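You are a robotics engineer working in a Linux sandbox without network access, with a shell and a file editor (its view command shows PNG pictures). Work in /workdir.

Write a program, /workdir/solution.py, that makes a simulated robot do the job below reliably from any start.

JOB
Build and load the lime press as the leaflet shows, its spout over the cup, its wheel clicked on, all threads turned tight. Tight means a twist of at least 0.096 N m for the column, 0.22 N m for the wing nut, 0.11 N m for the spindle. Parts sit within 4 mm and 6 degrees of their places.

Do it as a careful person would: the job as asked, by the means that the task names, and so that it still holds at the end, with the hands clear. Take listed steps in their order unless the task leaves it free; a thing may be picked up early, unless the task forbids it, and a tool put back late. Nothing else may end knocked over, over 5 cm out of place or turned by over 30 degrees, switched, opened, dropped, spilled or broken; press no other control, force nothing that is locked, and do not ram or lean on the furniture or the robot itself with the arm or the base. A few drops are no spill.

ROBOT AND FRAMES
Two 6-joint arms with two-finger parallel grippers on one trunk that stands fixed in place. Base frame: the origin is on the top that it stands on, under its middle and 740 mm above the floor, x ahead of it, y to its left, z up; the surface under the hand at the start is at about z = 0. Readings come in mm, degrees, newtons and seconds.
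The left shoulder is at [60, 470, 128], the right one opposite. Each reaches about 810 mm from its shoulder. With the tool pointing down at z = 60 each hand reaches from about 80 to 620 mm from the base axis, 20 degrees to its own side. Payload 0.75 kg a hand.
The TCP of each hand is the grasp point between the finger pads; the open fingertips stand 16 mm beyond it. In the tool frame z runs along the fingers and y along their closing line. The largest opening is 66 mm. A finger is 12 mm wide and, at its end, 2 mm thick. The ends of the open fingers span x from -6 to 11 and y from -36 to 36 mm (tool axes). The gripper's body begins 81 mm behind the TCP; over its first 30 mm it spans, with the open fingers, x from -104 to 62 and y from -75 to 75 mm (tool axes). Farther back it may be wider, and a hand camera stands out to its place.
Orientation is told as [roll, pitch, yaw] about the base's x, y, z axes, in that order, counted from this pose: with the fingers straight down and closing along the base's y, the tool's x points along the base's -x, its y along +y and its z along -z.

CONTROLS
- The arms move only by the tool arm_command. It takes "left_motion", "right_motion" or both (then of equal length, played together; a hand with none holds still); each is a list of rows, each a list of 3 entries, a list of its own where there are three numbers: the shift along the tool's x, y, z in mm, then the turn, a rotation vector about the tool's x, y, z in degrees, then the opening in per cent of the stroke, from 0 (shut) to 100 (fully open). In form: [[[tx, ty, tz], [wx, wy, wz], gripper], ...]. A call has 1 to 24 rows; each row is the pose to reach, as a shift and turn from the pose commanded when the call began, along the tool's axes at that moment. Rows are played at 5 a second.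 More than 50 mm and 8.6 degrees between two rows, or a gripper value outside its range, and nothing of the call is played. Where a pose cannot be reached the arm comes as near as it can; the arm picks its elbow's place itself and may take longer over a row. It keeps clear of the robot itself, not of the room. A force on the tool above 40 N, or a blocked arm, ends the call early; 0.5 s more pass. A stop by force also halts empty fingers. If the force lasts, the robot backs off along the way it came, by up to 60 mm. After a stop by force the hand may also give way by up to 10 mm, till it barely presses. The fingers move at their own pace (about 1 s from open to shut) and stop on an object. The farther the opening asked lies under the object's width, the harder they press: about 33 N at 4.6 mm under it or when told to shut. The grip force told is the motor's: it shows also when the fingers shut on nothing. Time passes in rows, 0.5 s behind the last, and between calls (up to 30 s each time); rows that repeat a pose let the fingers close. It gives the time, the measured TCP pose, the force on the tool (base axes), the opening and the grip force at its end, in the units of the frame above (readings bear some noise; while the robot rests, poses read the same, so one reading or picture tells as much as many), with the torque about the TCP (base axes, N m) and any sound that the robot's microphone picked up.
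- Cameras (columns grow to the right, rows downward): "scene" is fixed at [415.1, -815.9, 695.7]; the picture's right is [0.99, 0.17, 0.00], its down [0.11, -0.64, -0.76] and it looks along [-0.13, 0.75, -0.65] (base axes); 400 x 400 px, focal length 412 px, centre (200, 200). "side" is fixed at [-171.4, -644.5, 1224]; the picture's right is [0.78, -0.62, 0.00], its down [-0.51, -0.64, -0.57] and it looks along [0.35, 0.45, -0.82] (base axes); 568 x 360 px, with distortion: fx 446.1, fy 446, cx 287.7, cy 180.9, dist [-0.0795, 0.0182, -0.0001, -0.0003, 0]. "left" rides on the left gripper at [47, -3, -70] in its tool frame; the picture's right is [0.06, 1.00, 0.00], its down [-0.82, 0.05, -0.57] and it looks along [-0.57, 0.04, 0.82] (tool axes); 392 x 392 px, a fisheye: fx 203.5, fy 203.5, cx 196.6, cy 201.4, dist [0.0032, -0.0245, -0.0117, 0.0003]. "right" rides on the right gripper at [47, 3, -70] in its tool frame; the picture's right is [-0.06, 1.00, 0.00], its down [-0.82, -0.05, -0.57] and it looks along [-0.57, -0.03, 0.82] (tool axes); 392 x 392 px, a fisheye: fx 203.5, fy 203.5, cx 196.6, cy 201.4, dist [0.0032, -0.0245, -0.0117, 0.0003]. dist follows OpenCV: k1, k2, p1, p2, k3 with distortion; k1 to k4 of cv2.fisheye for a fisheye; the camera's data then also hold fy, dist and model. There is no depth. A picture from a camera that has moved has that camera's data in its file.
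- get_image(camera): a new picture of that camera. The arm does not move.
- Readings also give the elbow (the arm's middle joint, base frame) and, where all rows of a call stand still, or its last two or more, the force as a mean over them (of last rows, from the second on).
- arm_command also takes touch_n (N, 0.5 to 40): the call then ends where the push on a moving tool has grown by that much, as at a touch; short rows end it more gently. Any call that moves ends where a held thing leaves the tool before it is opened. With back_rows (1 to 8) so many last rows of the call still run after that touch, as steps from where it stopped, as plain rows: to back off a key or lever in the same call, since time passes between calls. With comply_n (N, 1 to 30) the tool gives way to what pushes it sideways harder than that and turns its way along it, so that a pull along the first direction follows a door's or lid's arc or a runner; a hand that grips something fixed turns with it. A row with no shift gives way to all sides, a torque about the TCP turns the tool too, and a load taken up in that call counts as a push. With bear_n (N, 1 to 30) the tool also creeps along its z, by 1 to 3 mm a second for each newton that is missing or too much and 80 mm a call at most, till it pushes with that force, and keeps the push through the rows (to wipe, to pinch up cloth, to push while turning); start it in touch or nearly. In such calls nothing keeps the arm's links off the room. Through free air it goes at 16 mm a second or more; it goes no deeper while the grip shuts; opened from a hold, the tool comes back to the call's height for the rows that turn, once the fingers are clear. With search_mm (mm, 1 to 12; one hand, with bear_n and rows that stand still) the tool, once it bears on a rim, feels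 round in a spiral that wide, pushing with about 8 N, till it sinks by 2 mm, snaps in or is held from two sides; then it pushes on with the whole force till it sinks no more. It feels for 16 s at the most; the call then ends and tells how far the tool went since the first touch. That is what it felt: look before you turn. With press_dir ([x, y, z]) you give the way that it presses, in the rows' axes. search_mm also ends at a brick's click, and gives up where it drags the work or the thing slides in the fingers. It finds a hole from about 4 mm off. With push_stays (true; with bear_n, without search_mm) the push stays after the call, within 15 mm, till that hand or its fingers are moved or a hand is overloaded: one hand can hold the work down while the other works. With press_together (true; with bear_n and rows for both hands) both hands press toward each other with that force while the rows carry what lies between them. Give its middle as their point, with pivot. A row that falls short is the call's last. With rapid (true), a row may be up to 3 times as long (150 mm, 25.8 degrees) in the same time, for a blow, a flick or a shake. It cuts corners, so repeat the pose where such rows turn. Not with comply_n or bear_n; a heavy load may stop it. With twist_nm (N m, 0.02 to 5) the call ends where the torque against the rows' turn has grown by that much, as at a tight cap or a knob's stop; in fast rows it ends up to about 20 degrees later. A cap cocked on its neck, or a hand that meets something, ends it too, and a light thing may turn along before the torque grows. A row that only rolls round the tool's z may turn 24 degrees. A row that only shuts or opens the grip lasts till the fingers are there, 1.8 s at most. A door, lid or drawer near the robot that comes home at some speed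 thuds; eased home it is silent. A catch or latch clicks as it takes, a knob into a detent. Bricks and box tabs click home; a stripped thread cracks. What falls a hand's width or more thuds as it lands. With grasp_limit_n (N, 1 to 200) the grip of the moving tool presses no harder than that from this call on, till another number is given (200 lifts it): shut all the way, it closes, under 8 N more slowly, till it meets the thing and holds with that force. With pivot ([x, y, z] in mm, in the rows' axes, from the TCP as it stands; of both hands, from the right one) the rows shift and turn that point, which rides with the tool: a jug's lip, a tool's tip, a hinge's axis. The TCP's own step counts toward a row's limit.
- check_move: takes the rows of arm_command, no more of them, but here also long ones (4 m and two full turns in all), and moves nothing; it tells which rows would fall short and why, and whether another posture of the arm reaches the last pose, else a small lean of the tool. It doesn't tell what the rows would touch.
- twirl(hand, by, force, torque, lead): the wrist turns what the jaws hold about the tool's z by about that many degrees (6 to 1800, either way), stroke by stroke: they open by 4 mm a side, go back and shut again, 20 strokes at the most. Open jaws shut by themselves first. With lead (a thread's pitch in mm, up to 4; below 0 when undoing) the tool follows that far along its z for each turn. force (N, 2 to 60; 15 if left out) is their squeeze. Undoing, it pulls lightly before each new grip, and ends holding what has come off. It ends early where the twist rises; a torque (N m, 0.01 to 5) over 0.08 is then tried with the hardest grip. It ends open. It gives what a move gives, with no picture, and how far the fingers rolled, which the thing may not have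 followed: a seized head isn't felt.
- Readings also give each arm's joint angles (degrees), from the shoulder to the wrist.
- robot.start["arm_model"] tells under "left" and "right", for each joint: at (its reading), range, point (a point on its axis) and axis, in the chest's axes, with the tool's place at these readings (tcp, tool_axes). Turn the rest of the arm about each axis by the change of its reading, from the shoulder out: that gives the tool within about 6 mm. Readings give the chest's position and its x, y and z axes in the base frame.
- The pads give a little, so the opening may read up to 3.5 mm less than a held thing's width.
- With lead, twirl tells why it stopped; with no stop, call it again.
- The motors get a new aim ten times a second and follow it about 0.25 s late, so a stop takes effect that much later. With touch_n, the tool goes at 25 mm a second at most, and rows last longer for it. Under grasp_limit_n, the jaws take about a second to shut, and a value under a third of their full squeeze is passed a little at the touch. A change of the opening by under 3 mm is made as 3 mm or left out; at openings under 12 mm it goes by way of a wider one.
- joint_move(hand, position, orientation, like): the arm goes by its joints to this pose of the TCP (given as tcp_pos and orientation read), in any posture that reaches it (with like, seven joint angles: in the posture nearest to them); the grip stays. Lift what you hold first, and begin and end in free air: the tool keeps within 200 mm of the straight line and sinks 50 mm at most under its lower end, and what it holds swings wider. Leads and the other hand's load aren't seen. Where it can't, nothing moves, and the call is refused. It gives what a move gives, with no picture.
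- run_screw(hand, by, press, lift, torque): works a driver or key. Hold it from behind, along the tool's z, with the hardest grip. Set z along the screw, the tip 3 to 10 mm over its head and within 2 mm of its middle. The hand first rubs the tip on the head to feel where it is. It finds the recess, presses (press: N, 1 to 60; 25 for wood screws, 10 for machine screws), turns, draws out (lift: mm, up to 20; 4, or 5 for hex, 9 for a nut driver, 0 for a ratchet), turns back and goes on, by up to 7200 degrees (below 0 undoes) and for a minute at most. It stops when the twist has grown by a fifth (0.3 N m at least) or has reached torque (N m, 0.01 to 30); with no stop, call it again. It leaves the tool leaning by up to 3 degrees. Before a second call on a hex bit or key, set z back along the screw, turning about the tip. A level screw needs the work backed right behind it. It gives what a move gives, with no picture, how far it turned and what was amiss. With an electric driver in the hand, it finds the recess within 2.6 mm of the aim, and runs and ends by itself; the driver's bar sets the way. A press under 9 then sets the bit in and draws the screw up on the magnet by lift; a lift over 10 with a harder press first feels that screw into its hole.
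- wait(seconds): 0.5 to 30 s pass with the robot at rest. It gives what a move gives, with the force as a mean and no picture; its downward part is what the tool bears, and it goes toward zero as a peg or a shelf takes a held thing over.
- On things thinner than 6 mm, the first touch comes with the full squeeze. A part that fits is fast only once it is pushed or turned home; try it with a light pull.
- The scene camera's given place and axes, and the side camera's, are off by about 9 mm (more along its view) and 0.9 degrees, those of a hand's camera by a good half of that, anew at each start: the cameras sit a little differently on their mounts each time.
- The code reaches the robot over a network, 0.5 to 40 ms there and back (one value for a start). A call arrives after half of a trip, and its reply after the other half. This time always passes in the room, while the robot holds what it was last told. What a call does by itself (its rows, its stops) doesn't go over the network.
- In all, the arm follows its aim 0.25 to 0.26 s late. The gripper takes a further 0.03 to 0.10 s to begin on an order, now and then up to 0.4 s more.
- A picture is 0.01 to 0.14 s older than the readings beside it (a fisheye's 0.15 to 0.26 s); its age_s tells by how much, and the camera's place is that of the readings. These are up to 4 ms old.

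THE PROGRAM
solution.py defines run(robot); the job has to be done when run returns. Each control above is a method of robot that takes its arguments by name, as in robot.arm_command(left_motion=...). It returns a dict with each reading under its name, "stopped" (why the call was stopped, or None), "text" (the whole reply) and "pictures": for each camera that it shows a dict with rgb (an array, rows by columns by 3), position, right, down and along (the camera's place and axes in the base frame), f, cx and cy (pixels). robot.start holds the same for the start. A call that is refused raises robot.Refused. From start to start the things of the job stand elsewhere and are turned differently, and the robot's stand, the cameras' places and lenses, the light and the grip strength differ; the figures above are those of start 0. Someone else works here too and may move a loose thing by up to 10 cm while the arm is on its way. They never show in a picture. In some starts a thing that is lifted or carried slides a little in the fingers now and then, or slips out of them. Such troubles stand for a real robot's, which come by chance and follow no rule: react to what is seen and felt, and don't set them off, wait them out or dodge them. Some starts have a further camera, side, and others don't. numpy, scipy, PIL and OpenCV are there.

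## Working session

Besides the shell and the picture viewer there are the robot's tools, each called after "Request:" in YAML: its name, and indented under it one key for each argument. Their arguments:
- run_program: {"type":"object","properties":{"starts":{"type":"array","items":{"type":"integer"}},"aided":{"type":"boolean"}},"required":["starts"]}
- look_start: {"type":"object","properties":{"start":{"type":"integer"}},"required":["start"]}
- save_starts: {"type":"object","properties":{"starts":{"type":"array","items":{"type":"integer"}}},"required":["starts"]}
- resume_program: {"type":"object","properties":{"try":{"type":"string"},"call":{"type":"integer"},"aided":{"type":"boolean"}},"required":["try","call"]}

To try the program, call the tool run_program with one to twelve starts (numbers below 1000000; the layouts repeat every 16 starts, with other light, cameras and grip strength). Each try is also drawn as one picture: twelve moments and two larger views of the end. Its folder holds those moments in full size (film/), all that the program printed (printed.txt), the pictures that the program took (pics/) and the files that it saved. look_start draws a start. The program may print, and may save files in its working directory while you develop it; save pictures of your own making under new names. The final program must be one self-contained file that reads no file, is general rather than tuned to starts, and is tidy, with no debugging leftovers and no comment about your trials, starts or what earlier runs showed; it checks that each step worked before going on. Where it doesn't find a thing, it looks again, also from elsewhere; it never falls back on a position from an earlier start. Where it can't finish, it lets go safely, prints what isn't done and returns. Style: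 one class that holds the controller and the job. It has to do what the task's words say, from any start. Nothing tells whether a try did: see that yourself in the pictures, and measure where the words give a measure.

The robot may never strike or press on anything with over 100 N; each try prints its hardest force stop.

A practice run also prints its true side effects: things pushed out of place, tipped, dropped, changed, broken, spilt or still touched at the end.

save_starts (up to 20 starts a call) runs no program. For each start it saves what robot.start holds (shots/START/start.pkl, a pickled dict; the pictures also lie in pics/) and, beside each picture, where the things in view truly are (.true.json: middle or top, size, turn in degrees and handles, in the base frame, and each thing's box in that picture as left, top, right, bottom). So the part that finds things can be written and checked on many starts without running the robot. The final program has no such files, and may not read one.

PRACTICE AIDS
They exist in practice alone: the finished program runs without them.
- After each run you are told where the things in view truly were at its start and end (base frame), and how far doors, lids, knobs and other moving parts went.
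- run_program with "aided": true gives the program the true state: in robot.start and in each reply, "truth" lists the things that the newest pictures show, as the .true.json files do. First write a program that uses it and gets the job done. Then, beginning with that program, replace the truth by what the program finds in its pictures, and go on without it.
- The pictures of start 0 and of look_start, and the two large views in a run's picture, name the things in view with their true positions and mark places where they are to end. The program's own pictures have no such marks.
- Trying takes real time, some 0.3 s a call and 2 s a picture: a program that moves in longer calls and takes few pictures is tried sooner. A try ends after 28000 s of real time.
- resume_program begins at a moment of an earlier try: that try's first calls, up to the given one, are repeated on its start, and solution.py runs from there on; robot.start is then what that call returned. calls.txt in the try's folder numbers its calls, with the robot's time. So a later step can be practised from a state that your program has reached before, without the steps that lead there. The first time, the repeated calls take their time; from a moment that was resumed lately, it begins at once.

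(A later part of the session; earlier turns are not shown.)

```bash
cd /workdir; cat src/a_geom.py src/m_motion.py
```

```text
"""Builds and loads the lime press with two arms, guided by the hand cameras."""
import contextlib
import itertools
from types import SimpleNamespace as Data

import cv2
import numpy as np
from scipy.spatial import ConvexHull

HANDS = ("left", "right")
OPEN = 66.0
DEBUG = True
X, Y, Z = np.eye(3)


# ---------------------------------------------------------------- poses (4 x 4, mm, degrees)

def unit(v):
    v = np.asarray(v, float)
    return v / (np.linalg.norm(v, axis=-1, keepdims=True) + 1e-12)


def norm(v):
    return float(np.linalg.norm(v))


def turn(vector):
    return cv2.Rodrigues(np.radians(np.asarray(vector, float)))[0]


def turn_vector(rotation):
    return np.degrees(cv2.Rodrigues(np.ascontiguousarray(rotation))[0].ravel())


def turn_onto(a, b):
    """The shortest turn that takes direction a to direction b."""
    axis = np.cross(a, b)
    return turn(unit(axis) * np.degrees(np.arctan2(norm(axis), np.dot(a, b))))


def angle(a, b):
    return float(np.degrees(np.arctan2(norm(np.cross(a, b)), np.dot(a, b))))


def heading(v):
    return float(np.degrees(np.arctan2(v[1], v[0])))


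def wrap(degrees, period=360):
    return (degrees + period / 2) % period - period / 2


def pose(position=(0, 0, 0), rotation=np.eye(3)):
    result = np.eye(4)
    result[:3, :3], result[:3, 3] = rotation, position
    return result


def inverse(frame):
    return pose(-frame[:3, :3].T @ frame[:3, 3], frame[:3, :3].T)


def place(frame, points):
    return np.asarray(points, float) @ frame[:3, :3].T + frame[:3, 3]


def moved(frame, shift):
    return pose(frame[:3, 3] + shift, frame[:3, :3])


def nudged(frame, step):
    """The frame shifted by step[:3] and turned about its origin by step[3:], in outer axes."""
    return pose(frame[:3, 3] + step[:3], turn(step[3:]) @ frame[:3, :3])


def difference(frame, other):
    """The step that nudges other onto frame."""
    return np.r_[frame[:3, 3] - other[:3, 3], turn_vector(frame[:3, :3] @ other[:3, :3].T)]


def swung(frame, centre, vector):
    rotation = turn(vector)
    return pose(centre + rotation @ (frame[:3, 3] - centre), rotation @ frame[:3, :3])


DOWN = np.diag([-1.0, 1.0, -1.0])


def tool_axes(yaw, lean=0.0):
    """Fingers down and closing level; a positive lean points them forward, away from the camera."""
    return turn(Z * yaw) @ turn(-Y * lean) @ DOWN


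# ---------------------------------------------------------------- the arms

UPPER_ARM, FOREARM, HAND_LENGTH = np.array([60.0, 0.0, 300.0]), 300.3, 199.8
WRIST_TO_TOOL = np.array([[0.0, 0.0, 1.0], [0.0, 1.0, 0.0], [-1.0, 0.0, 0.0]])
JOINT_PLAY = np.array([0.27, 0.55, 0.52, 0.2, 0.22, 0.36])
JOINT_LIMITS = np.array([[-170, -98, 24, -120, 18, -168], [170, 66, 172, 120, 121, 168]])


def arm_frames(shoulder, q):
    """Elbow, wrist, joint axes and tool pose for six joint angles (counted as on the right arm)."""
    waist = turn(Z * q[0])
    upper = waist @ turn(Y * q[1])
    fore = upper @ turn(Y * (q[2] - 90))
    rolled = fore @ turn(X * q[3])
    hand = rolled @ turn(Y * q[4])
    elbow = shoulder + upper @ UPPER_ARM
    wrist = elbow + fore[:, 0] * FOREARM
    axes = np.array([Z, waist[:, 1], waist[:, 1], fore[:, 0], rolled[:, 1], hand[:, 0]])
    return elbow, wrist, axes, pose(wrist + hand[:, 0] * HAND_LENGTH, hand @ turn(X * q[5]) @ WRIST_TO_TOOL)


def forward(shoulder, q):
    return arm_frames(shoulder, q)[3]


def joints_for(shoulder, tool):
    """Joint angles for a tool pose; beyond the reach the arm comes out straight."""
    wrist = tool[:3, 3] - HAND_LENGTH * tool[:3, 2] - shoulder
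    upper, bend = norm(UPPER_ARM), np.degrees(np.arctan2(UPPER_ARM[0], UPPER_ARM[2]))
    span = np.clip(norm(wrist), 20, upper + FOREARM - 1e-6)
    at_shoulder = np.degrees(np.arccos((upper ** 2 + span ** 2 - FOREARM ** 2) / (2 * upper * span)))
    at_elbow = np.degrees(np.arccos((upper ** 2 + FOREARM ** 2 - span ** 2) / (2 * upper * FOREARM)))
    q = [heading(wrist), angle(wrist, Z) - at_shoulder - bend, 180 - at_elbow + bend]
    m = (turn(Z * q[0]) @ turn(Y * (q[1] + q[2] - 90))).T @ tool[:3, :3] @ WRIST_TO_TOOL.T
    hand = [np.arctan2(m[1, 0], -m[2, 0]), np.arccos(np.clip(m[0, 0], -1, 1)), np.arctan2(m[0, 1], m[0, 2])]
    return np.r_[q, np.degrees(hand)]


def reach_to_spare(shoulder, tool):
    """How far a pose is from the end of the arm's reach (mm) or of a joint's range (degrees)."""
    q = joints_for(shoulder, tool)
    stretch = 603 - norm(tool[:3, 3] - HAND_LENGTH * tool[:3, 2] - shoulder)
    return min(stretch, np.delete(q - JOINT_LIMITS[0], 2).min(), (JOINT_LIMITS[1] - q).min())


def sag(shoulder, q):
    """How far the command has to lead each joint to carry the arm's own weight."""
    elbow, wrist, axes, tool = arm_frames(shoulder, q)
    hand = place(tool, [-10, 0, -110])

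    def lever(joint, pivot, mass):
        return axes[joint] @ np.cross(mass - pivot, -Z) / 300

    return -np.array([0, 0.2 * lever(1, shoulder, elbow) + 0.42 * lever(1, shoulder, hand),
                      0.52 * lever(2, elbow, hand), lever(3, wrist, hand), 0.75 * lever(4, wrist, hand), 0])


class Trouble(Exception):
    """A step has not come out as it should."""


class Missing(Trouble):
    """A part is nowhere to be seen."""


ARM_DOUBT = np.array([1.2, 0.7, 0.7, 2, 2, 2, 4, 4, 5, 0.5, 0.5, 0.5])
POSTURE_DOUBT = 0.1
STOCK = ("crossbar", "column", "column", "cup", "lime", "lime", "plunger", "wheel", "disc", "pan", "basket", "nut", "nut",
         "washer", "washer", "spindle")


class LimePress:
    def __init__(self, robot):
        self.robot = robot
        self.reply = robot.start
        self.arms = {}
        for index, hand in enumerate(HANDS):
            picture = robot.start["pictures"][hand]
            left, _, right = np.linalg.svd(np.array([picture[key] for key in ("right", "down", "along")]).T)
            self.arms[hand] = Data(
                name=hand, side=1 - 2 * index, errors=slice(12 * index, 12 * index + 12),
                shoulder=np.round(robot.start["chest position"]) + robot.start["arm_model"][hand]["point"][1],
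                lens=Data(f=picture["f"], centre=np.array([picture["cx"], picture["cy"]]), dist=picture["dist"]),
                mount=inverse(self.read_pose(hand)) @ pose(picture["position"], left @ right),
                play=np.zeros(6), white=None, local=np.zeros(6), opening=OPEN, load=None, hold=None, grip=None)
        self.errors = np.zeros(27)
        self.doubt = np.diag(np.r_[ARM_DOUBT, ARM_DOUBT, 15, 15, 4] ** 2)
        self.base_guess = self.busy = None
        self.drift = np.eye(4)
        self.clicked = self.started = False
        self.boards, self.parts = {}, []

    # ------------------------------------------------------------ where the arms are

    def read_pose(self, hand):
        roll, pitch, yaw = self.reply[hand + "_orientation"]
        return pose(self.reply[hand + "_tcp_pos"], turn(Z * yaw) @ turn(Y * pitch) @ turn(X * roll) @ DOWN)

    def read_joints(self, arm):
        return joints_for(arm.shoulder, self.read_pose(arm.name))

    def offsets(self, arm):
        return self.errors[arm.errors][:6] + arm.local

    def joints(self, arm):
        return self.read_joints(arm) + self.offsets(arm)

    def tool(self, arm):
        return forward(arm.shoulder, self.joints(arm))

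    def width(self, arm):
        return self.reply[arm.name + "_grip_width"]

    def base(self, errors=None):
        x, y, yaw = (self.errors if errors is None else errors)[24:]
        return nudged(self.base_guess, np.array([x, y, 0, 0, 0, yaw]))

    def press(self):
        """The frame of the base, drifted to where the last look at the crossbar has shown it."""
        return self.drift @ self.base()

    def pressed(self, arm):
        """Whether the force on the tool is more than the joints' friction feigns."""
        return norm(self.reply[arm.name + "_ft_force"]) > 14

    # ------------------------------------------------------------ moving

    def send(self, arm, rows, **options):
        rows = [[row[:3, 3].tolist(), turn_vector(row[:3, :3]).tolist(), arm.opening / OPEN * 100] for row in rows]
        self.reply = self.robot.arm_command(**{arm.name + "_motion": rows}, **options)
        self.clicked |= any(sound in str(self.reply.get("heard")) for sound in ("snap", "click"))
        if arm.load and (self.width(arm) < arm.grip.width - 4.5 or "left the tool" in str(self.reply["stopped"])):
            self.lose(arm)
        return not self.reply["stopped"] and "out of reach" not in self.reply["text"]

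    def lose(self, arm):
        """Notes that the load has fallen: back to where it came from, onto its seat or somewhere under the hand."""
        part, middle = arm.load, place(self.tool(arm) @ arm.hold, arm.load.shape.middle)
        part.hints = [frame for frame in (part.source, self.goal(part)) if norm(place(frame, part.shape.middle) - middle) < 60]
        part.frame, part.fallen = pose([*middle[:2], 5]), True
        arm.load = arm.hold = None
        arm.play = -sag(arm.shoulder, self.read_joints(arm))
        raise Trouble(f"the {part.kind} has slipped out of the fingers")

    def run_joints(self, arm, track, contact=False, **options):
        """Follows joint angles, leading each joint by its sag and by the play that friction causes."""
        last, play = self.read_joints(arm), arm.play
        aims = [forward(arm.shoulder, last + sag(arm.shoulder, last) + play)]
        limit = 3 if options.get("rapid") else 1
        for q in np.array(track) - self.offsets(arm):
            play = play + (np.sign(q - last) * JOINT_PLAY - play) * ramp(np.abs(q - last), 0.015, 0.045)
            last, aim = q, q + sag(arm.shoulder, q) + play
            before = aims[-1]
            step = difference(forward(arm.shoulder, aim), before)
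            count = int(max(norm(step[:3]) / 49, norm(step[3:]) / 8.4) / limit) + 1
            aims += [nudged(before, step * (index + 1) / count) for index in range(count)]
        for first in range(0, len(aims) - 1, 24):
            arrived = self.send(arm, [inverse(aims[first]) @ row for row in aims[first + 1:first + 25]], **options)
            if not arrived:
                break
        now = self.read_joints(arm)
        lead = aim - now - sag(arm.shoulder, now)
        if not arrived:
            arm.play = -sag(arm.shoulder, now) if self.reply["stopped"] else np.zeros(6)
        else:
            arm.play = lead if contact or self.pressed(arm) else np.clip(lead, -1.15 * JOINT_PLAY, 1.15 * JOINT_PLAY)
        return arrived

    def paced(self, arm, joints_at, pace, ease=True):
        """Rows along a way, none longer than pace, the last ones shorter."""
        samples = [forward(arm.shoulder, joints_at(part)) for part in np.linspace(0, 1, 9)]
        steps = np.array([difference(b, a) for a, b in zip(samples, samples[1:])])
        count = 8 * max(np.linalg.norm(steps[:, :3], axis=1).max() / pace,
                        np.linalg.norm(steps[:, 3:], axis=1).max() / min(15.0, pace / 3))
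        parts = list(np.linspace(0, 1, int(count) + 2)[1:])
        if ease:
            parts[-1:] = [1 - 0.4 / len(parts), 1 - 0.12 / len(parts), 1]
        return [joints_at(part) for part in parts]

    def slide(self, arm, goal, pace=20.0, **options):
        """Moves the tool on a straight line."""
        start = self.tool(arm)
        step = difference(goal, start)
        track = self.paced(arm, lambda part: joints_for(arm.shoulder, nudged(start, step * part)), pace)
        return self.run_joints(arm, track, **options)

    def grip(self, arm, width, **options):
        arm.opening = float(np.clip(width, 0, OPEN))
        self.send(arm, [np.eye(4)], **options)

    # ------------------------------------------------------------ finding a way

    def furniture(self):
        """The mast, the boards and the base with the leaflet behind it, each as (frame, solids), its flat plate first."""
        found = [(np.eye(4), MAST)] + [(board.frame, board.shape.solids) for board in self.boards.values()]
        return found + ([] if self.base_guess is None else [(self.base(), BASE.solids + LEAFLET.solids)])

    def placed(self, without=()):
        return [(part.frame, part.shape.solids) for part in self.parts
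                if part.frame is not None and not any(part is other for other in without)]

    def obstacles(self, without=()):
        return self.furniture() + self.placed(without)

    def clearance(self, arm, q, obstacles, carried):
        """The room around the hand, the forearm and the carried points (tool axes) at these joint angles."""
        elbow, wrist, _, tool = arm_frames(arm.shoulder, q)
        points = place(tool, np.vstack([HAND_POINTS, carried]))
        forearm = np.linspace(wrist, elbow, 20) - Z * 32
        beside, above = np.linalg.norm(points[:, :2] - arm.shoulder[:2], axis=1) - 100, points[:, 2] - 80
        own = min(np.hypot(beside.clip(0), above.clip(0)).min() - 5, distance_to_link(points, arm.shoulder, elbow) - 35)
        return min(distance_to(obstacles, np.vstack([points, forearm])), points[:, 2].min(), own)

    def allowed(self, arm, tool):
        """Asks the robot whether it lets the arm come so near to its own body."""
        if norm((tool[:3, 3] - arm.shoulder)[:2]) > 330:
            return True
        q = joints_for(arm.shoulder, tool) - self.offsets(arm)
        row = inverse(self.read_pose(arm.name)) @ forward(arm.shoulder, q + sag(arm.shoulder, q))
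        rows = [[row[:3, 3].tolist(), turn_vector(row[:3, :3]).tolist(), 100]]
        return "no clear posture" not in self.robot.check_move(**{arm.name + "_motion": rows})["text"]

    def carried_points(self, arm):
        points = finger_points(self.width(arm))
        return np.vstack([points, place(arm.hold, surface_points(arm.load.shape.solids))]) if arm.load else points

    def raised(self, arm, frame, height, pull):
        """Joint angles for a pose lifted to a height and pulled towards the shoulder, as far as the reach demands."""
        inward = unit((arm.shoulder - frame[:3, 3]) * [1, 1, 0])
        pull = min(pull, max(0.0, norm((arm.shoulder - frame[:3, 3])[:2]) - 280))
        frame = moved(frame, Z * max(0.0, height - frame[2, 3]) + inward * pull)
        for _ in range(20):
            if norm(frame[:3, 3] - HAND_LENGTH * frame[:3, 2] - arm.shoulder) < 597:
                break
            frame = moved(frame, inward * 8)
        return np.clip(joints_for(arm.shoulder, frame), *JOINT_LIMITS)

    def span(self, arm, a, b):
        """The length of the way between two postures."""
        return max(norm(forward(arm.shoulder, a)[:3, 3] - forward(arm.shoulder, b)[:3, 3]), 2.5 * np.abs(a - b).max())

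    def find_route(self, arm, goal):
        """The postures along the shortest arch that leaves room all round; if none does, the best one is bent until it does."""
        obstacles, carried = self.obstacles([arm.load]), self.carried_points(arm)
        ends = [self.joints(arm), joints_for(arm.shoulder, goal)]
        frames = [forward(arm.shoulder, q) for q in ends]
        wanted = [min(30.0, self.clearance(arm, q, obstacles, carried)) - 1.5 for q in ends]

        def spans(route):
            return [self.span(arm, a, b) for a, b in zip(route, route[1:])]

        def cost_of(route, bound):
            total = cost = sum(spans(route))
            for a, b, span, gone in zip(route, route[1:], spans(route), np.cumsum([0] + spans(route))):
                count = int(span / 14) + 1
                for part in (np.arange(count) + 0.5) / count:
                    if cost >= bound:
                        return cost
                    at = gone + part * span
                    need = min(30.0, wanted[0] + 0.15 * at, wanted[1] + 0.15 * (total - at))
                    room = self.clearance(arm, a + part * (b - a), obstacles, carried)
                    cost += 0.5 * max(0.0, need - room) ** 2 + 3000 * (room < min(4.0, need))
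            return cost

        arches = [[ends[0], *(self.raised(arm, frame, height, pull) for frame in frames), ends[1]] for pull in (0, 70, 160)
                  for height in min(frame[2, 3] for frame in frames) + np.array([20, 50, 90, 130, 180, 240])]
        routes, best, least = sorted([ends] + arches, key=lambda route: sum(spans(route))), None, np.inf
        chance = np.random.default_rng(int(self.reply["time"]))
        for index in range(300):
            if index < len(routes):
                route = routes[index]
            elif least > sum(spans(best)) + 400:
                bends = best[1:-1] or ends
                route = [ends[0], *(np.clip(q + chance.normal(0, chance.choice([0, 3, 8]), 6), *JOINT_LIMITS) for q in bends), ends[1]]
            else:
                break
            cost = cost_of(route, least)
            if cost < least:
                best, least = route, cost
        if least > 3000:
            raise Trouble(f"the {arm.name} arm finds no free way")
        return best

    def travel(self, arm, goal, pace=48.0):
        """Takes the hand to a pose, round all that is in the way."""
        if self.busy not in (None, arm):
            self.park(self.busy)
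        self.busy, arm.local = arm, np.zeros(6)
        route, track = self.find_route(arm, goal), []
        for a, b in zip(route, route[1:]):
            if b is route[-1] or self.span(arm, a, b) > 1:
                track += self.paced(arm, lambda part: a + part * (b - a), pace, ease=b is route[-1])
        if not self.run_joints(arm, track, rapid=True) and norm(self.tool(arm)[:3, 3] - goal[:3, 3]) > 12:
            raise Trouble(f"the {arm.name} arm has been stopped on its way")

    def facing(self, arm, azimuth, radius, height, lean=0.0, roll=0.0):
        """A pose given from the arm's shoulder, with the azimuth counted towards the other arm."""
        yaw = -arm.side * azimuth
        position = arm.shoulder * [1, 1, 0] + turn(Z * yaw) @ [radius, 0, height]
        return pose(position, tool_axes(yaw + roll, lean))

    def park(self, arm):
        self.travel(arm, self.facing(arm, 10, 270, 230))
        self.busy = None
```

```bash
cd /workdir; cat src/b_vision.py src/c_parts.py
```

```text
# ---------------------------------------------------------------- solids and their outlines

def circle(radius, z, centre=(0, 0), count=40):
    a = np.linspace(0, 2 * np.pi, count, endpoint=False)
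    return np.c_[centre[0] + radius * np.cos(a), centre[1] + radius * np.sin(a), np.full(count, float(z))]


def solid(*corners):
    corners = np.vstack(corners).astype(float)
    faces = np.unique(np.round(ConvexHull(corners).equations, 5), axis=0)
    return Data(corners=corners, centre=corners.mean(0), faces=faces, low=corners.min(0), high=corners.max(0),
                hollow=None)


def cylinder(radius, low, high, centre=(0, 0)):
    count = 40 if radius > 12 else 24
    radius *= 1 + 3.3 / count ** 2
    return solid(circle(radius, low, centre, count), circle(radius, high, centre, count))


def box(xs, ys, zs):
    return solid(list(itertools.product(xs, ys, zs)))


def hull(corners, eye):
    """Those corners that make the outline of a convex solid, in order."""
    rays = unit(corners - eye)
    mean = unit(rays.mean(0))
    for _ in range(20):
        worst = np.argmin(rays @ mean)
        if rays[worst] @ mean > 0.05:
            break
        mean = unit(mean + 0.2 * rays[worst])
    local = rays @ turn_onto(Z, mean + 1e-6 * X)
    flat = local[:, :2] / np.maximum(local[:, 2:], 0.01)
    return corners[cv2.convexHull(flat.astype(np.float32), returnPoints=False).ravel()]


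def line_edges(chain, inside, eye, closed=True, spacing=0.011):
    """Samples along a chain of points, each as (point, point further on, point on the inner side)."""
    chain = np.vstack([chain, chain[:1]]) if closed else np.asarray(chain, float)
    run = np.r_[0, np.cumsum(np.linalg.norm(np.diff(unit(chain - eye), axis=0), axis=1) + 1e-9)]
    count = max(3, int(run[-1] / spacing))
    at = (np.arange(count) + 0.5) * run[-1] / count
    piece = np.searchsorted(run, at) - 1
    along = chain[piece + 1] - chain[piece]
    points = chain[piece] + along * ((at - run[piece]) / (run[piece + 1] - run[piece]))[:, None]
    return np.stack([points, points + 0.3 * unit(along), points + 0.3 * unit(inside - points)], 1)


def hidden(points, eye, body):
    """Whether the solid lies between the eye and each point."""
    start = body.faces[:, :3] @ eye + body.faces[:, 3] + 0.15
    slope = (points - eye) @ body.faces[:, :3].T
    cross = -start / np.where(np.abs(slope) < 1e-9, 1e-9, slope)
    enter = np.where(slope < 0, cross, 0).max(1)
    leave = np.where(slope >= 0, cross, 1).min(1)
    return enter < leave


def gleam(form, eye, up, spacing=0.011):
    """The edges of the bands in which a round steel shape mirrors what is above it, and so looks grey."""
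    pieces = []
    for body in form.solids:
        normal, ray = unit(body.corners * [1, 1, 0]), unit(body.corners - eye)
        facing = (ray * normal).sum(1, keepdims=True)
        lit = body.corners[(facing[:, 0] < 0.1) & ((ray - 2 * facing * normal) @ up > -0.1)]
        lit = lit if len(lit) > 3 else body.corners
        edges = line_edges(hull(lit, eye), lit.mean(0), eye, spacing=spacing)
        for other in form.solids:
            if other is not body:
                edges = edges[~hidden(edges[:, 0], eye, other)]
        pieces.append(edges)
    return np.vstack(pieces)


def outline(form, eye, spacing=0.011):
    """The visible edges of a shape: the outlines of its solids, the rims that face the eye and the floor of its hollow."""
    pieces = []
    for body in form.solids:
        edges = line_edges(hull(body.corners, eye), body.centre, eye, spacing=spacing)
        for other in form.solids:
            if other is not body:
                edges = edges[~hidden(edges[:, 0], eye, other)]
        pieces.append(edges)
    for rim in form.rims:
        side = 1 if rim[0, 2] > 1 else -1
        if side * (eye[2] - rim[0, 2]) > 0.15 * norm(eye - rim.mean(0)):
            edges = line_edges(rim, rim.mean(0), eye, spacing=spacing)
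            for body in form.solids:
                edges = edges[~hidden(edges[:, 0] + Z * 0.1 * side, eye, body)]
            on_outline = np.linalg.norm(edges[:, None, 0] - np.vstack(pieces)[:, 0], axis=2).min(1, initial=99.0)
            pieces.append(edges[on_outline > 0.55 * spacing * norm(eye - rim.mean(0))])
    if form.hollow and eye[2] > form.hollow[2] + 10:
        radius, floor, top = form.hollow
        edges = line_edges(circle(radius, floor), Z * floor, eye, spacing=spacing)
        at_top = edges[:, 0] + (eye - edges[:, 0]) * (top - floor) / (eye[2] - floor)
        pieces.append(edges[np.hypot(*at_top[:, :2].T) < radius - 1.5])
    return np.vstack(pieces)


# ---------------------------------------------------------------- pictures

def to_pixels(lens, points):
    """Pixels of points given in the axes of a fisheye camera."""
    off_axis = np.hypot(points[..., 0], points[..., 1]) + 1e-9
    theta = np.minimum(np.arctan2(off_axis, points[..., 2]), 1.35)
    k, t = lens.dist, theta * theta
    scale = lens.f * theta * (1 + t * (k[0] + t * (k[1] + t * (k[2] + t * k[3])))) / off_axis
    return points[..., :2] * scale[..., None] + lens.centre


def project(view, points):
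    return to_pixels(view.lens, (points - view.camera[:3, 3]) @ view.camera[:3, :3])


def sample(image, pixels, outside=0):
    flat = np.ascontiguousarray(pixels.reshape(-1, 2), np.float32)
    padded = np.zeros((-(-len(flat) // 1024) * 1024 or 1024, 2), np.float32)
    padded[:len(flat)] = flat
    values = cv2.remap(image, padded.reshape(-1, 1024, 2), None, cv2.INTER_LINEAR, borderValue=outside)
    return values.reshape(-1, *image.shape[2:])[:len(flat)].reshape(*pixels.shape[:-1], *image.shape[2:])


def paint(mask, lens, seen_at, solids):
    """Marks where solids appear, given their frame in the camera's axes."""
    for body in solids:
        corners = place(seen_at, body.corners)
        if corners[:, 2].max() > 5:
            rim = line_edges(hull(corners, np.zeros(3)), corners.mean(0), np.zeros(3), spacing=0.03)[:, 0]
            cv2.fillPoly(mask, [np.round(to_pixels(lens, rim) * 8).astype(np.int32)], 1, shift=3)
    return mask


def grown(mask, pixels):
    return cv2.dilate(mask, cv2.getStructuringElement(cv2.MORPH_ELLIPSE, (2 * pixels + 1,) * 2))


def edge_hits(lens, image, blocked, edges, reach):
    """Looks across each edge sample for the picture's edge: place, outward normal and weight.

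    In an image of one channel only a fall from the inside outward counts.
    """
    pixels = to_pixels(lens, edges)
    at, along = pixels[:, 0], unit(pixels[:, 1] - pixels[:, 0])
    normal = along[:, ::-1] * [1, -1]
    normal *= np.where(((pixels[:, 2] - at) * normal).sum(1) > 0, -1, 1)[:, None]
    steps = np.arange(-np.ceil(2 * reach) - 2, np.ceil(2 * reach) + 2.1) / 2
    line = at[:, None] + steps[:, None] * normal[:, None]
    profile = sum(sample(image, line + side * along[:, None]) for side in (-1, 0, 1)) / 3
    fall = profile[:, :-2] - profile[:, 2:]
    fall = np.linalg.norm(fall, axis=2) if fall.ndim == 3 else fall
    steps, rows = steps[1:-1], np.arange(len(at))
    peak = (fall[:, 1:-1] >= fall[:, :-2]) & (fall[:, 1:-1] >= fall[:, 2:])
    best = np.argmax(fall[:, 1:-1] * peak * np.exp(-0.7 * (steps[1:-1] / reach) ** 2), 1) + 1
    left, top, right = fall[rows, best - 1], fall[rows, best], fall[rows, best + 1]
    offset = steps[best] + 0.25 * np.clip((right - left) / (2 * top - left - right + 1e-6), -2, 2)
    found = at + normal * offset[:, None]
    seen = (sample(blocked, at, 1) == 0)
    weight = np.clip(top - 0.3, 0, 1) * peak[rows, best - 1] * seen * (sample(blocked, found, 1) == 0)
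    return found, normal, weight, seen


def fit(sights, frames_of, information, reaches, start=None):
    """Finds the parameters that lay model edges on picture edges, under a prior around zero.

    Each sight has lens, image, blocked and edges(eye); frames_of(x) gives the model's frame in
    the camera's axes for each of them.
    """
    x = np.zeros(len(information)) if start is None else start.copy()
    posterior, support, count = information, 0.0, 0
    for reach in reaches:
        frames = frames_of(x)
        shifted = [frames_of(x + 0.01 * axis) for axis in np.eye(len(x))]
        slopes, gaps, weights, seen = [], [], [], []
        for index, (sight, frame) in enumerate(zip(sights, frames)):
            edges = sight.edges(inverse(frame)[:3, 3])
            found, normal, weight, shown = edge_hits(sight.lens, sight.image, sight.blocked, place(frame, edges), reach)
            points = np.array([place(each[index], edges[:, 0]) for each in [frames] + shifted])
            gap = ((to_pixels(sight.lens, points) - found) * normal).sum(2)
            slopes.append((gap[1:] - gap[0]).T * 100)
            gaps.append(gap[0]), weights.append(weight), seen.append(shown)
        slope, gap, weight, seen = np.vstack(slopes), np.hstack(gaps), np.hstack(weights), np.hstack(seen)
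        step, noise = np.zeros(len(x)), max(0.9, reach / 2.5)
        for scale in np.geomspace(reach, max(0.45, reach / 6), 6):
            trust = weight / (1 + ((gap + slope @ step) / scale) ** 2) ** 1.5 / noise ** 2
            posterior = information + slope.T @ (slope * trust[:, None])
            step = -np.linalg.solve(posterior, slope.T @ (gap * trust) + information @ x)
        x = x + step
        count = int(seen.sum())
        support = float((np.minimum(2 * weight, 1) * (np.abs(gap + slope @ step) < 0.8)).sum() / max(count, 1))
    return Data(x=x, information=posterior, support=support, count=count)


def colour_image(rgb):
    return 6 * np.log(cv2.GaussianBlur(rgb.astype(np.float32), (0, 0), 0.7) + 40)


def edge_field(image):
    """Strength and direction of the edges in an image, the direction as a doubled angle."""
    across, down = (cv2.Sobel(image, -1, *order, scale=0.125) for order in ((1, 0), (0, 1)))
    field = np.dstack([(across ** 2 - down ** 2).sum(2), (2 * across * down).sum(2)])
    strength = np.linalg.norm(field, axis=2, keepdims=True) + 1e-6
    return cv2.GaussianBlur(field / strength * np.clip(np.sqrt(strength) - 0.15, 0, 0.8), (0, 0), 0.8)


def red_image(rgb):
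    r, g, b = cv2.split(cv2.GaussianBlur(rgb.astype(np.float32), (0, 0), 0.7))
    return 9 * (r - 2 * g + b) / (cv2.GaussianBlur(r, (0, 0), 4) + 80)


def grey_image(rgb):
    red, _, blue = cv2.split(np.log(cv2.GaussianBlur(rgb.astype(np.float32), (0, 0), 0.8) + 10))
    return 8 * (blue - red)


def slope_field(image):
    """The direction in which an image of one channel rises, shortened where it barely does."""
    image = cv2.GaussianBlur(image, (0, 0), 1.0)
    field = np.dstack([cv2.Sobel(image, -1, *order, scale=0.125) for order in ((1, 0), (0, 1))])
    return field / np.maximum(np.linalg.norm(field, axis=2, keepdims=True), 0.3)


def dark_image(rgb):
    return -colour_image(rgb.max(2))


FINGER_OUTLINE = np.array([[21, 25.7, -45.8], [8.85, 0.2, 14.2], [-1, 0.1, 14.2], [-23.7, 6.1, -49.8]])


def finger_edges(width):
    pieces = []
    for side in (-1, 1):
        corners = (FINGER_OUTLINE + Y * width / 2) * [1, side, 1]
        inside = np.array([4, side * (width / 2 + 3), -8])
        for first, low, high, count in ((0, 0.25, 0.95, 12), (1, 0.15, 0.85, 4), (2, 0.04, 0.7, 12)):
            along = corners[first + 1] - corners[first]
            points = corners[first] + np.linspace(low, high, count)[:, None] * along
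            pieces.append(np.stack([points, points + 0.3 * unit(along), points + 0.3 * unit(inside - points)], 1))
    return np.vstack(pieces)


def gripper_mask(lens, mount, width, size):
    """Where the gripper itself, or the rim of the lens, fills a hand camera's picture."""
    mask = np.ones(size, np.uint8)
    cv2.circle(mask, tuple(np.round(lens.centre).astype(int).tolist()), int(1.1 * lens.f), 0, -1)
    mask[int(lens.centre[1] + 0.58 * lens.f):] = 1
    mask[:2] = mask[:, :2] = mask[:, -2:] = 1
    for side in (-1, 1):
        corners = (FINGER_OUTLINE + Y * width / 2) * [1, side, 1]
        rim = np.vstack([np.linspace(a, b, 8) for a, b in zip(corners, corners[1:])])
        rim = to_pixels(lens, place(inverse(mount), rim))
        far = lens.centre[0] + side * size[1]
        rim = np.vstack([[[far, rim[2, 1] - 12], rim[2] + [side * 25, -8]], rim[2:], [[far, size[0] * 2]]])
        cv2.fillPoly(mask, [np.round(rim).astype(np.int32)], 1)
    return mask


# ---------------------------------------------------------------- the parts (origin under the middle)

def shape(*solids, rims=(), hollow=None, cue=None, mark=None, period=0, lies=(), tips=0, rests=()):
    """hollow: radius, floor and top of a well. cue: the material that shows on the solid mark (or on all).

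    period: the turn about z after which it looks the same, 0 if round. lies: the tilts at which it rests when toppled.
    tips: a tilt from which it still rights itself.
    rests: for bright steel, the tilts and heights of its middle at which it can lie on the table and the boards.
    """
    height, solids[0].hollow = max(body.high[2] for body in solids), hollow
    return Data(solids=solids, rims=rims, hollow=hollow, cue=cue, marks=[mark] if mark else solids, period=period,
                lies=lies, tips=tips, rests=rests, height=height, middle=Z * height / 2)


def wing(side):
    rim = ((7.5, 1), (13.3, 3.2), (19.5, 11.5), (18.6, 17.8), (15.2, 20.6), (10.5, 18), (7.3, 10))
    return solid([[side * x, y, z] for x, z in rim for y in (-1.6, 1.6)])


PLATE_TOP, RING_AT, PRESS_AT, STUD_SPAN, STUD_TOP = 18.0, -45.1, 22.9, 70.0, 34.0
LIME_ROOM, SURELY_IN = 4.6, 5.2
PEDESTAL = cylinder(30, PLATE_TOP, 60, (PRESS_AT, 0))
STUDS = [cylinder(3.7, PLATE_TOP, STUD_TOP, (PRESS_AT, side * STUD_SPAN)) for side in (1, -1)]
PLATE = box((-76.6, 76.6), (-99.1, 99.1), (10.6, PLATE_TOP))
BASE = shape(box((-78, 78), (-100, 100), (0, PLATE_TOP)), PEDESTAL, cylinder(27, PLATE_TOP, 25, (RING_AT, 0)), *STUDS)
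LEAFLET = shape(solid([[x, y, z] for x, z in ((182, 0), (332, 260), (420, 0), (420, 260)) for y in (-232, 228)]))
TRAY = shape(box((-135, 135), (-120, 120), (0, 10)), box((81.6, 120.4), (-79.4, -40.6), (10, 41)),
             *(box((8, 52), (y - 4, y + 4), (10, 22)) for y in (-45, 45)),
             *(cylinder(4, 10, 25, (x, 88)) for x in (-95, -35)), cue="tray")
TABLE = box((-900, 900), (-900, 900), (-50, 0))
MAST = [cylinder(62, 0, 10), cylinder(60, 10, 45), cylinder(28, 45, 700)]
COLUMN_PLACES = np.array([[100.0, 85.0, 10.0], [100.0, 25.0, 10.0]])
BOARD = shape(box((-135, 135), (-120, 120), (0, 10)), cue="white")

SHAPES = {
    "cup": shape(cylinder(21.9, 0, 36), rims=[circle(21.9, 36), circle(18.9, 36), circle(21.9, 0)], cue="blue",
                 mark=cylinder(21, 20, 36), lies=(90, 180), tips=28),
    "pan": shape(cylinder(41.9, 8.3, 27), cylinder(33, 0, 8.3), box((38, 59.5), (-6.2, 6.2), (11, 18.6)),
                 rims=[circle(41.5, 27)], hollow=(41.1, 11.2, 27), cue="grey", period=360),
    "disc": shape(cylinder(25.3, 1.5, 8), rims=[circle(4.6, 8)], cue="black"),
    "basket": shape(cylinder(29.2, 0, 62), rims=[circle(28.8, 62), circle(28.8, 0)], hollow=(27.6, 0, 62), cue="grey",
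                    mark=cylinder(29, 45, 62), lies=(90,), tips=22),
    "lime": shape(cylinder(22.6, 0, 12), rims=[circle(20.7, 12)], cue="green"),
    "plunger": shape(cylinder(25.3, 0.5, 10), cylinder(8.7, 10, 56), rims=[circle(8.7, 56), circle(25.3, 0.5)],
                     cue="wood", mark=cylinder(25, 6, 14), lies=(110,), tips=34),
    "column": shape(cylinder(9.6, 0, 138.5), cylinder(3.9, 138.5, 167), rims=[circle(9.6, 138.5)], cue="steel",
                    mark=cylinder(9.6, 136, 144), lies=(90,), rests=((90, 9.6), (90, 19.6), (85, 15), (95, 15))),
    "crossbar": shape(box((-88, 88), (-15, 15), (0, 12)), cylinder(11.9, 12, 18), cue="red", period=180,
                      rims=[circle(6.7, 18), *(circle(4.4, 12, (x, 0)) for x in (-STUD_SPAN, STUD_SPAN))]),
    "washer": shape(cylinder(11, 0, 3), rims=[circle(4.85, 3)], cue="steel"),
    "nut": shape(cylinder(7.8, 0, 9.6), wing(1), wing(-1), cue="brass", period=180, lies=(90, 119), tips=40),
    "spindle": shape(cylinder(5.8, 0, 50), cylinder(14, 50, 66), cylinder(5.6, 66, 78), cue="steel", lies=(81,),
                     rests=((81, 12), (81, 22), (69, 19), (93.5, 15.3))),
    "wheel": shape(solid(circle(28, 0), circle(28, 17), circle(26.3, 20), circle(22, 22)), cue="black"),
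}
TOP_RIMS = {"washer": ((11, 3),), "nut": ((7.8, 9.6), (4.2, 9.6)), "spindle": ((14, 66), (5.6, 78))}


def crossbar_with(fitted):
    """The crossbar on the columns' studs, with the round bodies of parts on it, each given as kind and place."""
    studs = [(side * STUD_SPAN, 0) for side in (1, -1)]
    solids = [*SHAPES["crossbar"].solids, *(cylinder(3.9, 12, 28.5, at) for at in studs)]
    rims = [circle(6.7, 18), circle(11.9, 18), *(circle(3.6, 28.5, at) for at in studs),
            np.array([[-88.0, -15, 12], [88, -15, 12], [88, 15, 12], [-88, 15, 12]])]
    for kind, at in fitted:
        solids += [solid(body.corners + at) for body in SHAPES[kind].solids[:1 if kind == "nut" else None]]
        rims += [circle(radius, z) + at for radius, z in TOP_RIMS[kind]]
    return shape(*solids, rims=rims)


PAD = np.array([3.0, 0.0, 16.5])
ANY_SPIN, LEANS = range(0, 360, 15), (0, 10, -10, 20, -20, 30, -30, 38, 46)


def grips(point, width, depth, squeeze=200, spins=ANY_SPIN, leans=LEANS, gap=16, cost=0, side=0, low=False):
    """Tool poses in a part's axes that hold it at a point, with the fingertips reaching depth beyond it.

    With a side of 90 or -90 the fingers close along the part's own axis. A low grip needs the tips on the floor.
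    """
    return [Data(tool=pose(point - axes @ (PAD - Z * depth), axes), point=point, lean=lean, width=width, squeeze=squeeze,
                 depth=depth, low=low, side=side, opening=min(OPEN, width + gap), cost=cost + 0.25 * abs(lean))
            for spin in spins for lean in leans for axes in [turn(X * side) @ tool_axes(spin, lean)]]


GRIPS = {
    "cup": (grips(Z * 27, 43.8, 11, squeeze=9)
            + grips(Z * 18, 43.8, 8, squeeze=9, leans=(56, 68, 135, 146, -56, -68, -135, -146), cost=30)),
    "pan": [grip for at in range(50, 320, 20)
            for grip in grips(turn(Z * at) @ [41.2, 0, 22], 1.6, 6, spins=(at + 90, at - 90), leans=LEANS[:7], gap=20)],
    "disc": grips(Z * 5.5, 50.6, 4, gap=12, leans=LEANS[:8]),
    "basket": grips(Z * 50, 58.4, 11, squeeze=20) + grips(Z * 35, 58.4, 9, squeeze=20, leans=(54, 66, -54, -66), cost=30),
    "lime": grips(Z * 9, 45.2, 4, squeeze=5, leans=LEANS[:8]),
    "plunger": grips(Z * 49, 17.4, 8) + grips(Z * 34, 17.4, 6, leans=(68, 78, 88, -68, -78, -88), cost=30),
    "column": grips(Z * 126, 19.2, 13, leans=LEANS + (56, 64, 75, -48, -56, -64)),
    "crossbar": grips(Z * 6.5, 30, 6, spins=(0, 180)),
    "washer": grips(Z * 1.5, 22, 3.5, low=True),
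    "nut": (grips(Z * 5.5, 15.6, 4, spins=(0, 180))
            + grips(Z * 13, 39, 4.5, spins=(90, 270), leans=LEANS + (56,), gap=12)
            + grips(Z * 13, 39, 4.5, spins=(90, 270), leans=(75, 90, -75, -90), gap=12, cost=40)
            + [grip for side in (90, -90)
               for grip in grips(Z * 4.8, 9.6, -1, spins=(0, 180), leans=range(-45, 46, 15), gap=12, side=side)]),
    "spindle": (grips(Z * 58, 28, 8, leans=LEANS + (48, 56, -48, -56, -64)) + grips(Z * 58, 28, 8, leans=(64, 75), cost=15)
                + grips(Z * 38, 11.6, 4, leans=(64, 75, 90), gap=12, cost=40)),
    "wheel": grips(Z * 12, 56, 8),
}


def base_edges(eye):
    """The edges at which the base's red falls off: round the plate, at the ring and at the studs."""
    plate = line_edges(hull(PLATE.corners, eye), PLATE.centre, eye, spacing=0.018)
    pieces = [plate[(np.abs(plate[:, 0, 0]) < 68) | (np.abs(plate[:, 0, 1]) < 90)]]
    out = circle(1, 0)
    along, near = np.cross(Z, out), out @ (eye - X * RING_AT) > 25
    for radius, side in ((24.0, -1), (26.7, 1)):
        points = X * RING_AT + out * radius + Z * (PLATE_TOP + 7.3 * (near == (side < 0)))[:, None]
        pieces.append(np.stack([points, points + 0.3 * along, points + 0.3 * side * out], 1))
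    for stud in STUDS:
        edges = line_edges(hull(stud.corners, eye), stud.centre, eye)
        pieces.append(np.stack([edges[:, 0], edges[:, 1], 2 * edges[:, 0] - edges[:, 2]], 1))
    edges = np.vstack(pieces)
    return edges[~hidden(edges[:, 0], eye, PEDESTAL)]


# ---------------------------------------------------------------- room that the hand needs

def lattice(xs, ys, zs, spacing=16):
    axes = [np.linspace(low, high, int((high - low) / spacing) + 2) for low, high in (xs, ys, zs)]
    points = np.array(list(itertools.product(*axes)))
    return points[((points == points.min(0)) | (points == points.max(0))).any(1)]


HAND_POINTS = np.vstack([lattice((-42, 24), (-76, 76), (-110, -76)), lattice((-104, -42), (-24, 24), (-145, -84)),
                         lattice((30, 62), (-12, 12), (-96, -70)), lattice((-30, 30), (-30, 30), (-200, -125), 25)])
FINGER_POINTS = np.vstack([lattice((back, front), (0, thick), (z, z + 0.01), 10)[::2] for z, back, front, thick in (
    (16.5, -1, 9, 2), (8, -4, 10, 4), (0, -7, 11, 7), (-12, -14, 12, 11), (-25, -22, 14, 14), (-40, -31, 17, 17),
    (-56, -40, 20, 19))])


def finger_points(width):
    right = FINGER_POINTS + Y * width / 2
    return np.vstack([right, right * [1, -1, 1]])


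def surface_points(solids):
    points = []
    for body in solids:
        corners = body.corners[::max(1, len(body.corners) // 20)]
        for edge in ConvexHull(corners).simplices[:, :2]:
            a, b = corners[edge]
            points.append(np.linspace(a, b, int(norm(a - b) / 14) + 2))
    return np.unique(np.round(np.vstack(points), 1), axis=0)


def distance_to(obstacles, points):
    """The least distance of the points from any of these (frame, solids), at most 60 mm."""
    least = 60.0
    for frame, solids in obstacles:
        local = (points - frame[:3, 3]) @ frame[:3, :3]
        for body in solids:
            near = local[((local > body.low - least) & (local < body.high + least)).all(1)]
            if len(near):
                gaps = (near @ body.faces[:, :3].T + body.faces[:, 3]).max(1)
                if body.hollow:
                    radius, floor, _ = body.hollow
                    gaps = np.maximum(gaps, np.minimum(radius - np.hypot(*near[:, :2].T), near[:, 2] - floor))
                least = min(least, gaps.min())
            if least < 0:
                return least
    return least


def distance_to_link(points, a, b):
    along = np.clip((points - a) @ (b - a) / norm(b - a) ** 2, 0, 1)
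    return np.linalg.norm(points - a - along[:, None] * (b - a), axis=1).min()


def site(position, entry, step=2.0, release=0.0, yaw=0, sink=3.5, push=9.0, on=None, high=False, play=0.0,
         slack=(3.5, 4, 4, 5, 4)):
    """A seat in the base's axes, entered at the height entry; the hand lets go at the height release.

    The hand aims up to push past the entry. The load is in when it has sunk by sink under the rim; else it is tried a step aside.
    on: the loose part that it lies in. high: it is on the crossbar. play: how far a part can lie off its middle.
    slack: how far a part may be seen aside, above, below, tilted and turned, and still count as seated.
    """
    return Data(at=pose(position, turn(Z * yaw)), entry=entry, step=step, release=release, sink=sink, push=push, on=on,
                play=play, slack=np.array(slack, float), high=high)


# How a threaded part is held (height on it, depth of the fingertips, shift along the pads, width, the widths that
# tell a good hold, opening, squeeze), its pitch, the rise of torque that tells the end of its thread and the torque,
# over the wrist's friction, that is tight.
THREADS = {
    "column": Data(height=126, depth=13, shift=0, width=19.2, held=(17, 21), opening=31, squeeze=16, pitch=1.25,
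                   notice=0.06, tight=0.12),
    "nut": Data(height=6, depth=7, shift=1.5, width=15.6, held=(13.8, 16.2), opening=44, squeeze=200, pitch=1.25,
                notice=0.07, tight=0.31),
    "spindle": Data(height=58, depth=8, shift=0, width=28, held=(25.5, 31.5), opening=44, squeeze=14, pitch=5,
                    notice=0.08, tight=0.19),
}
```

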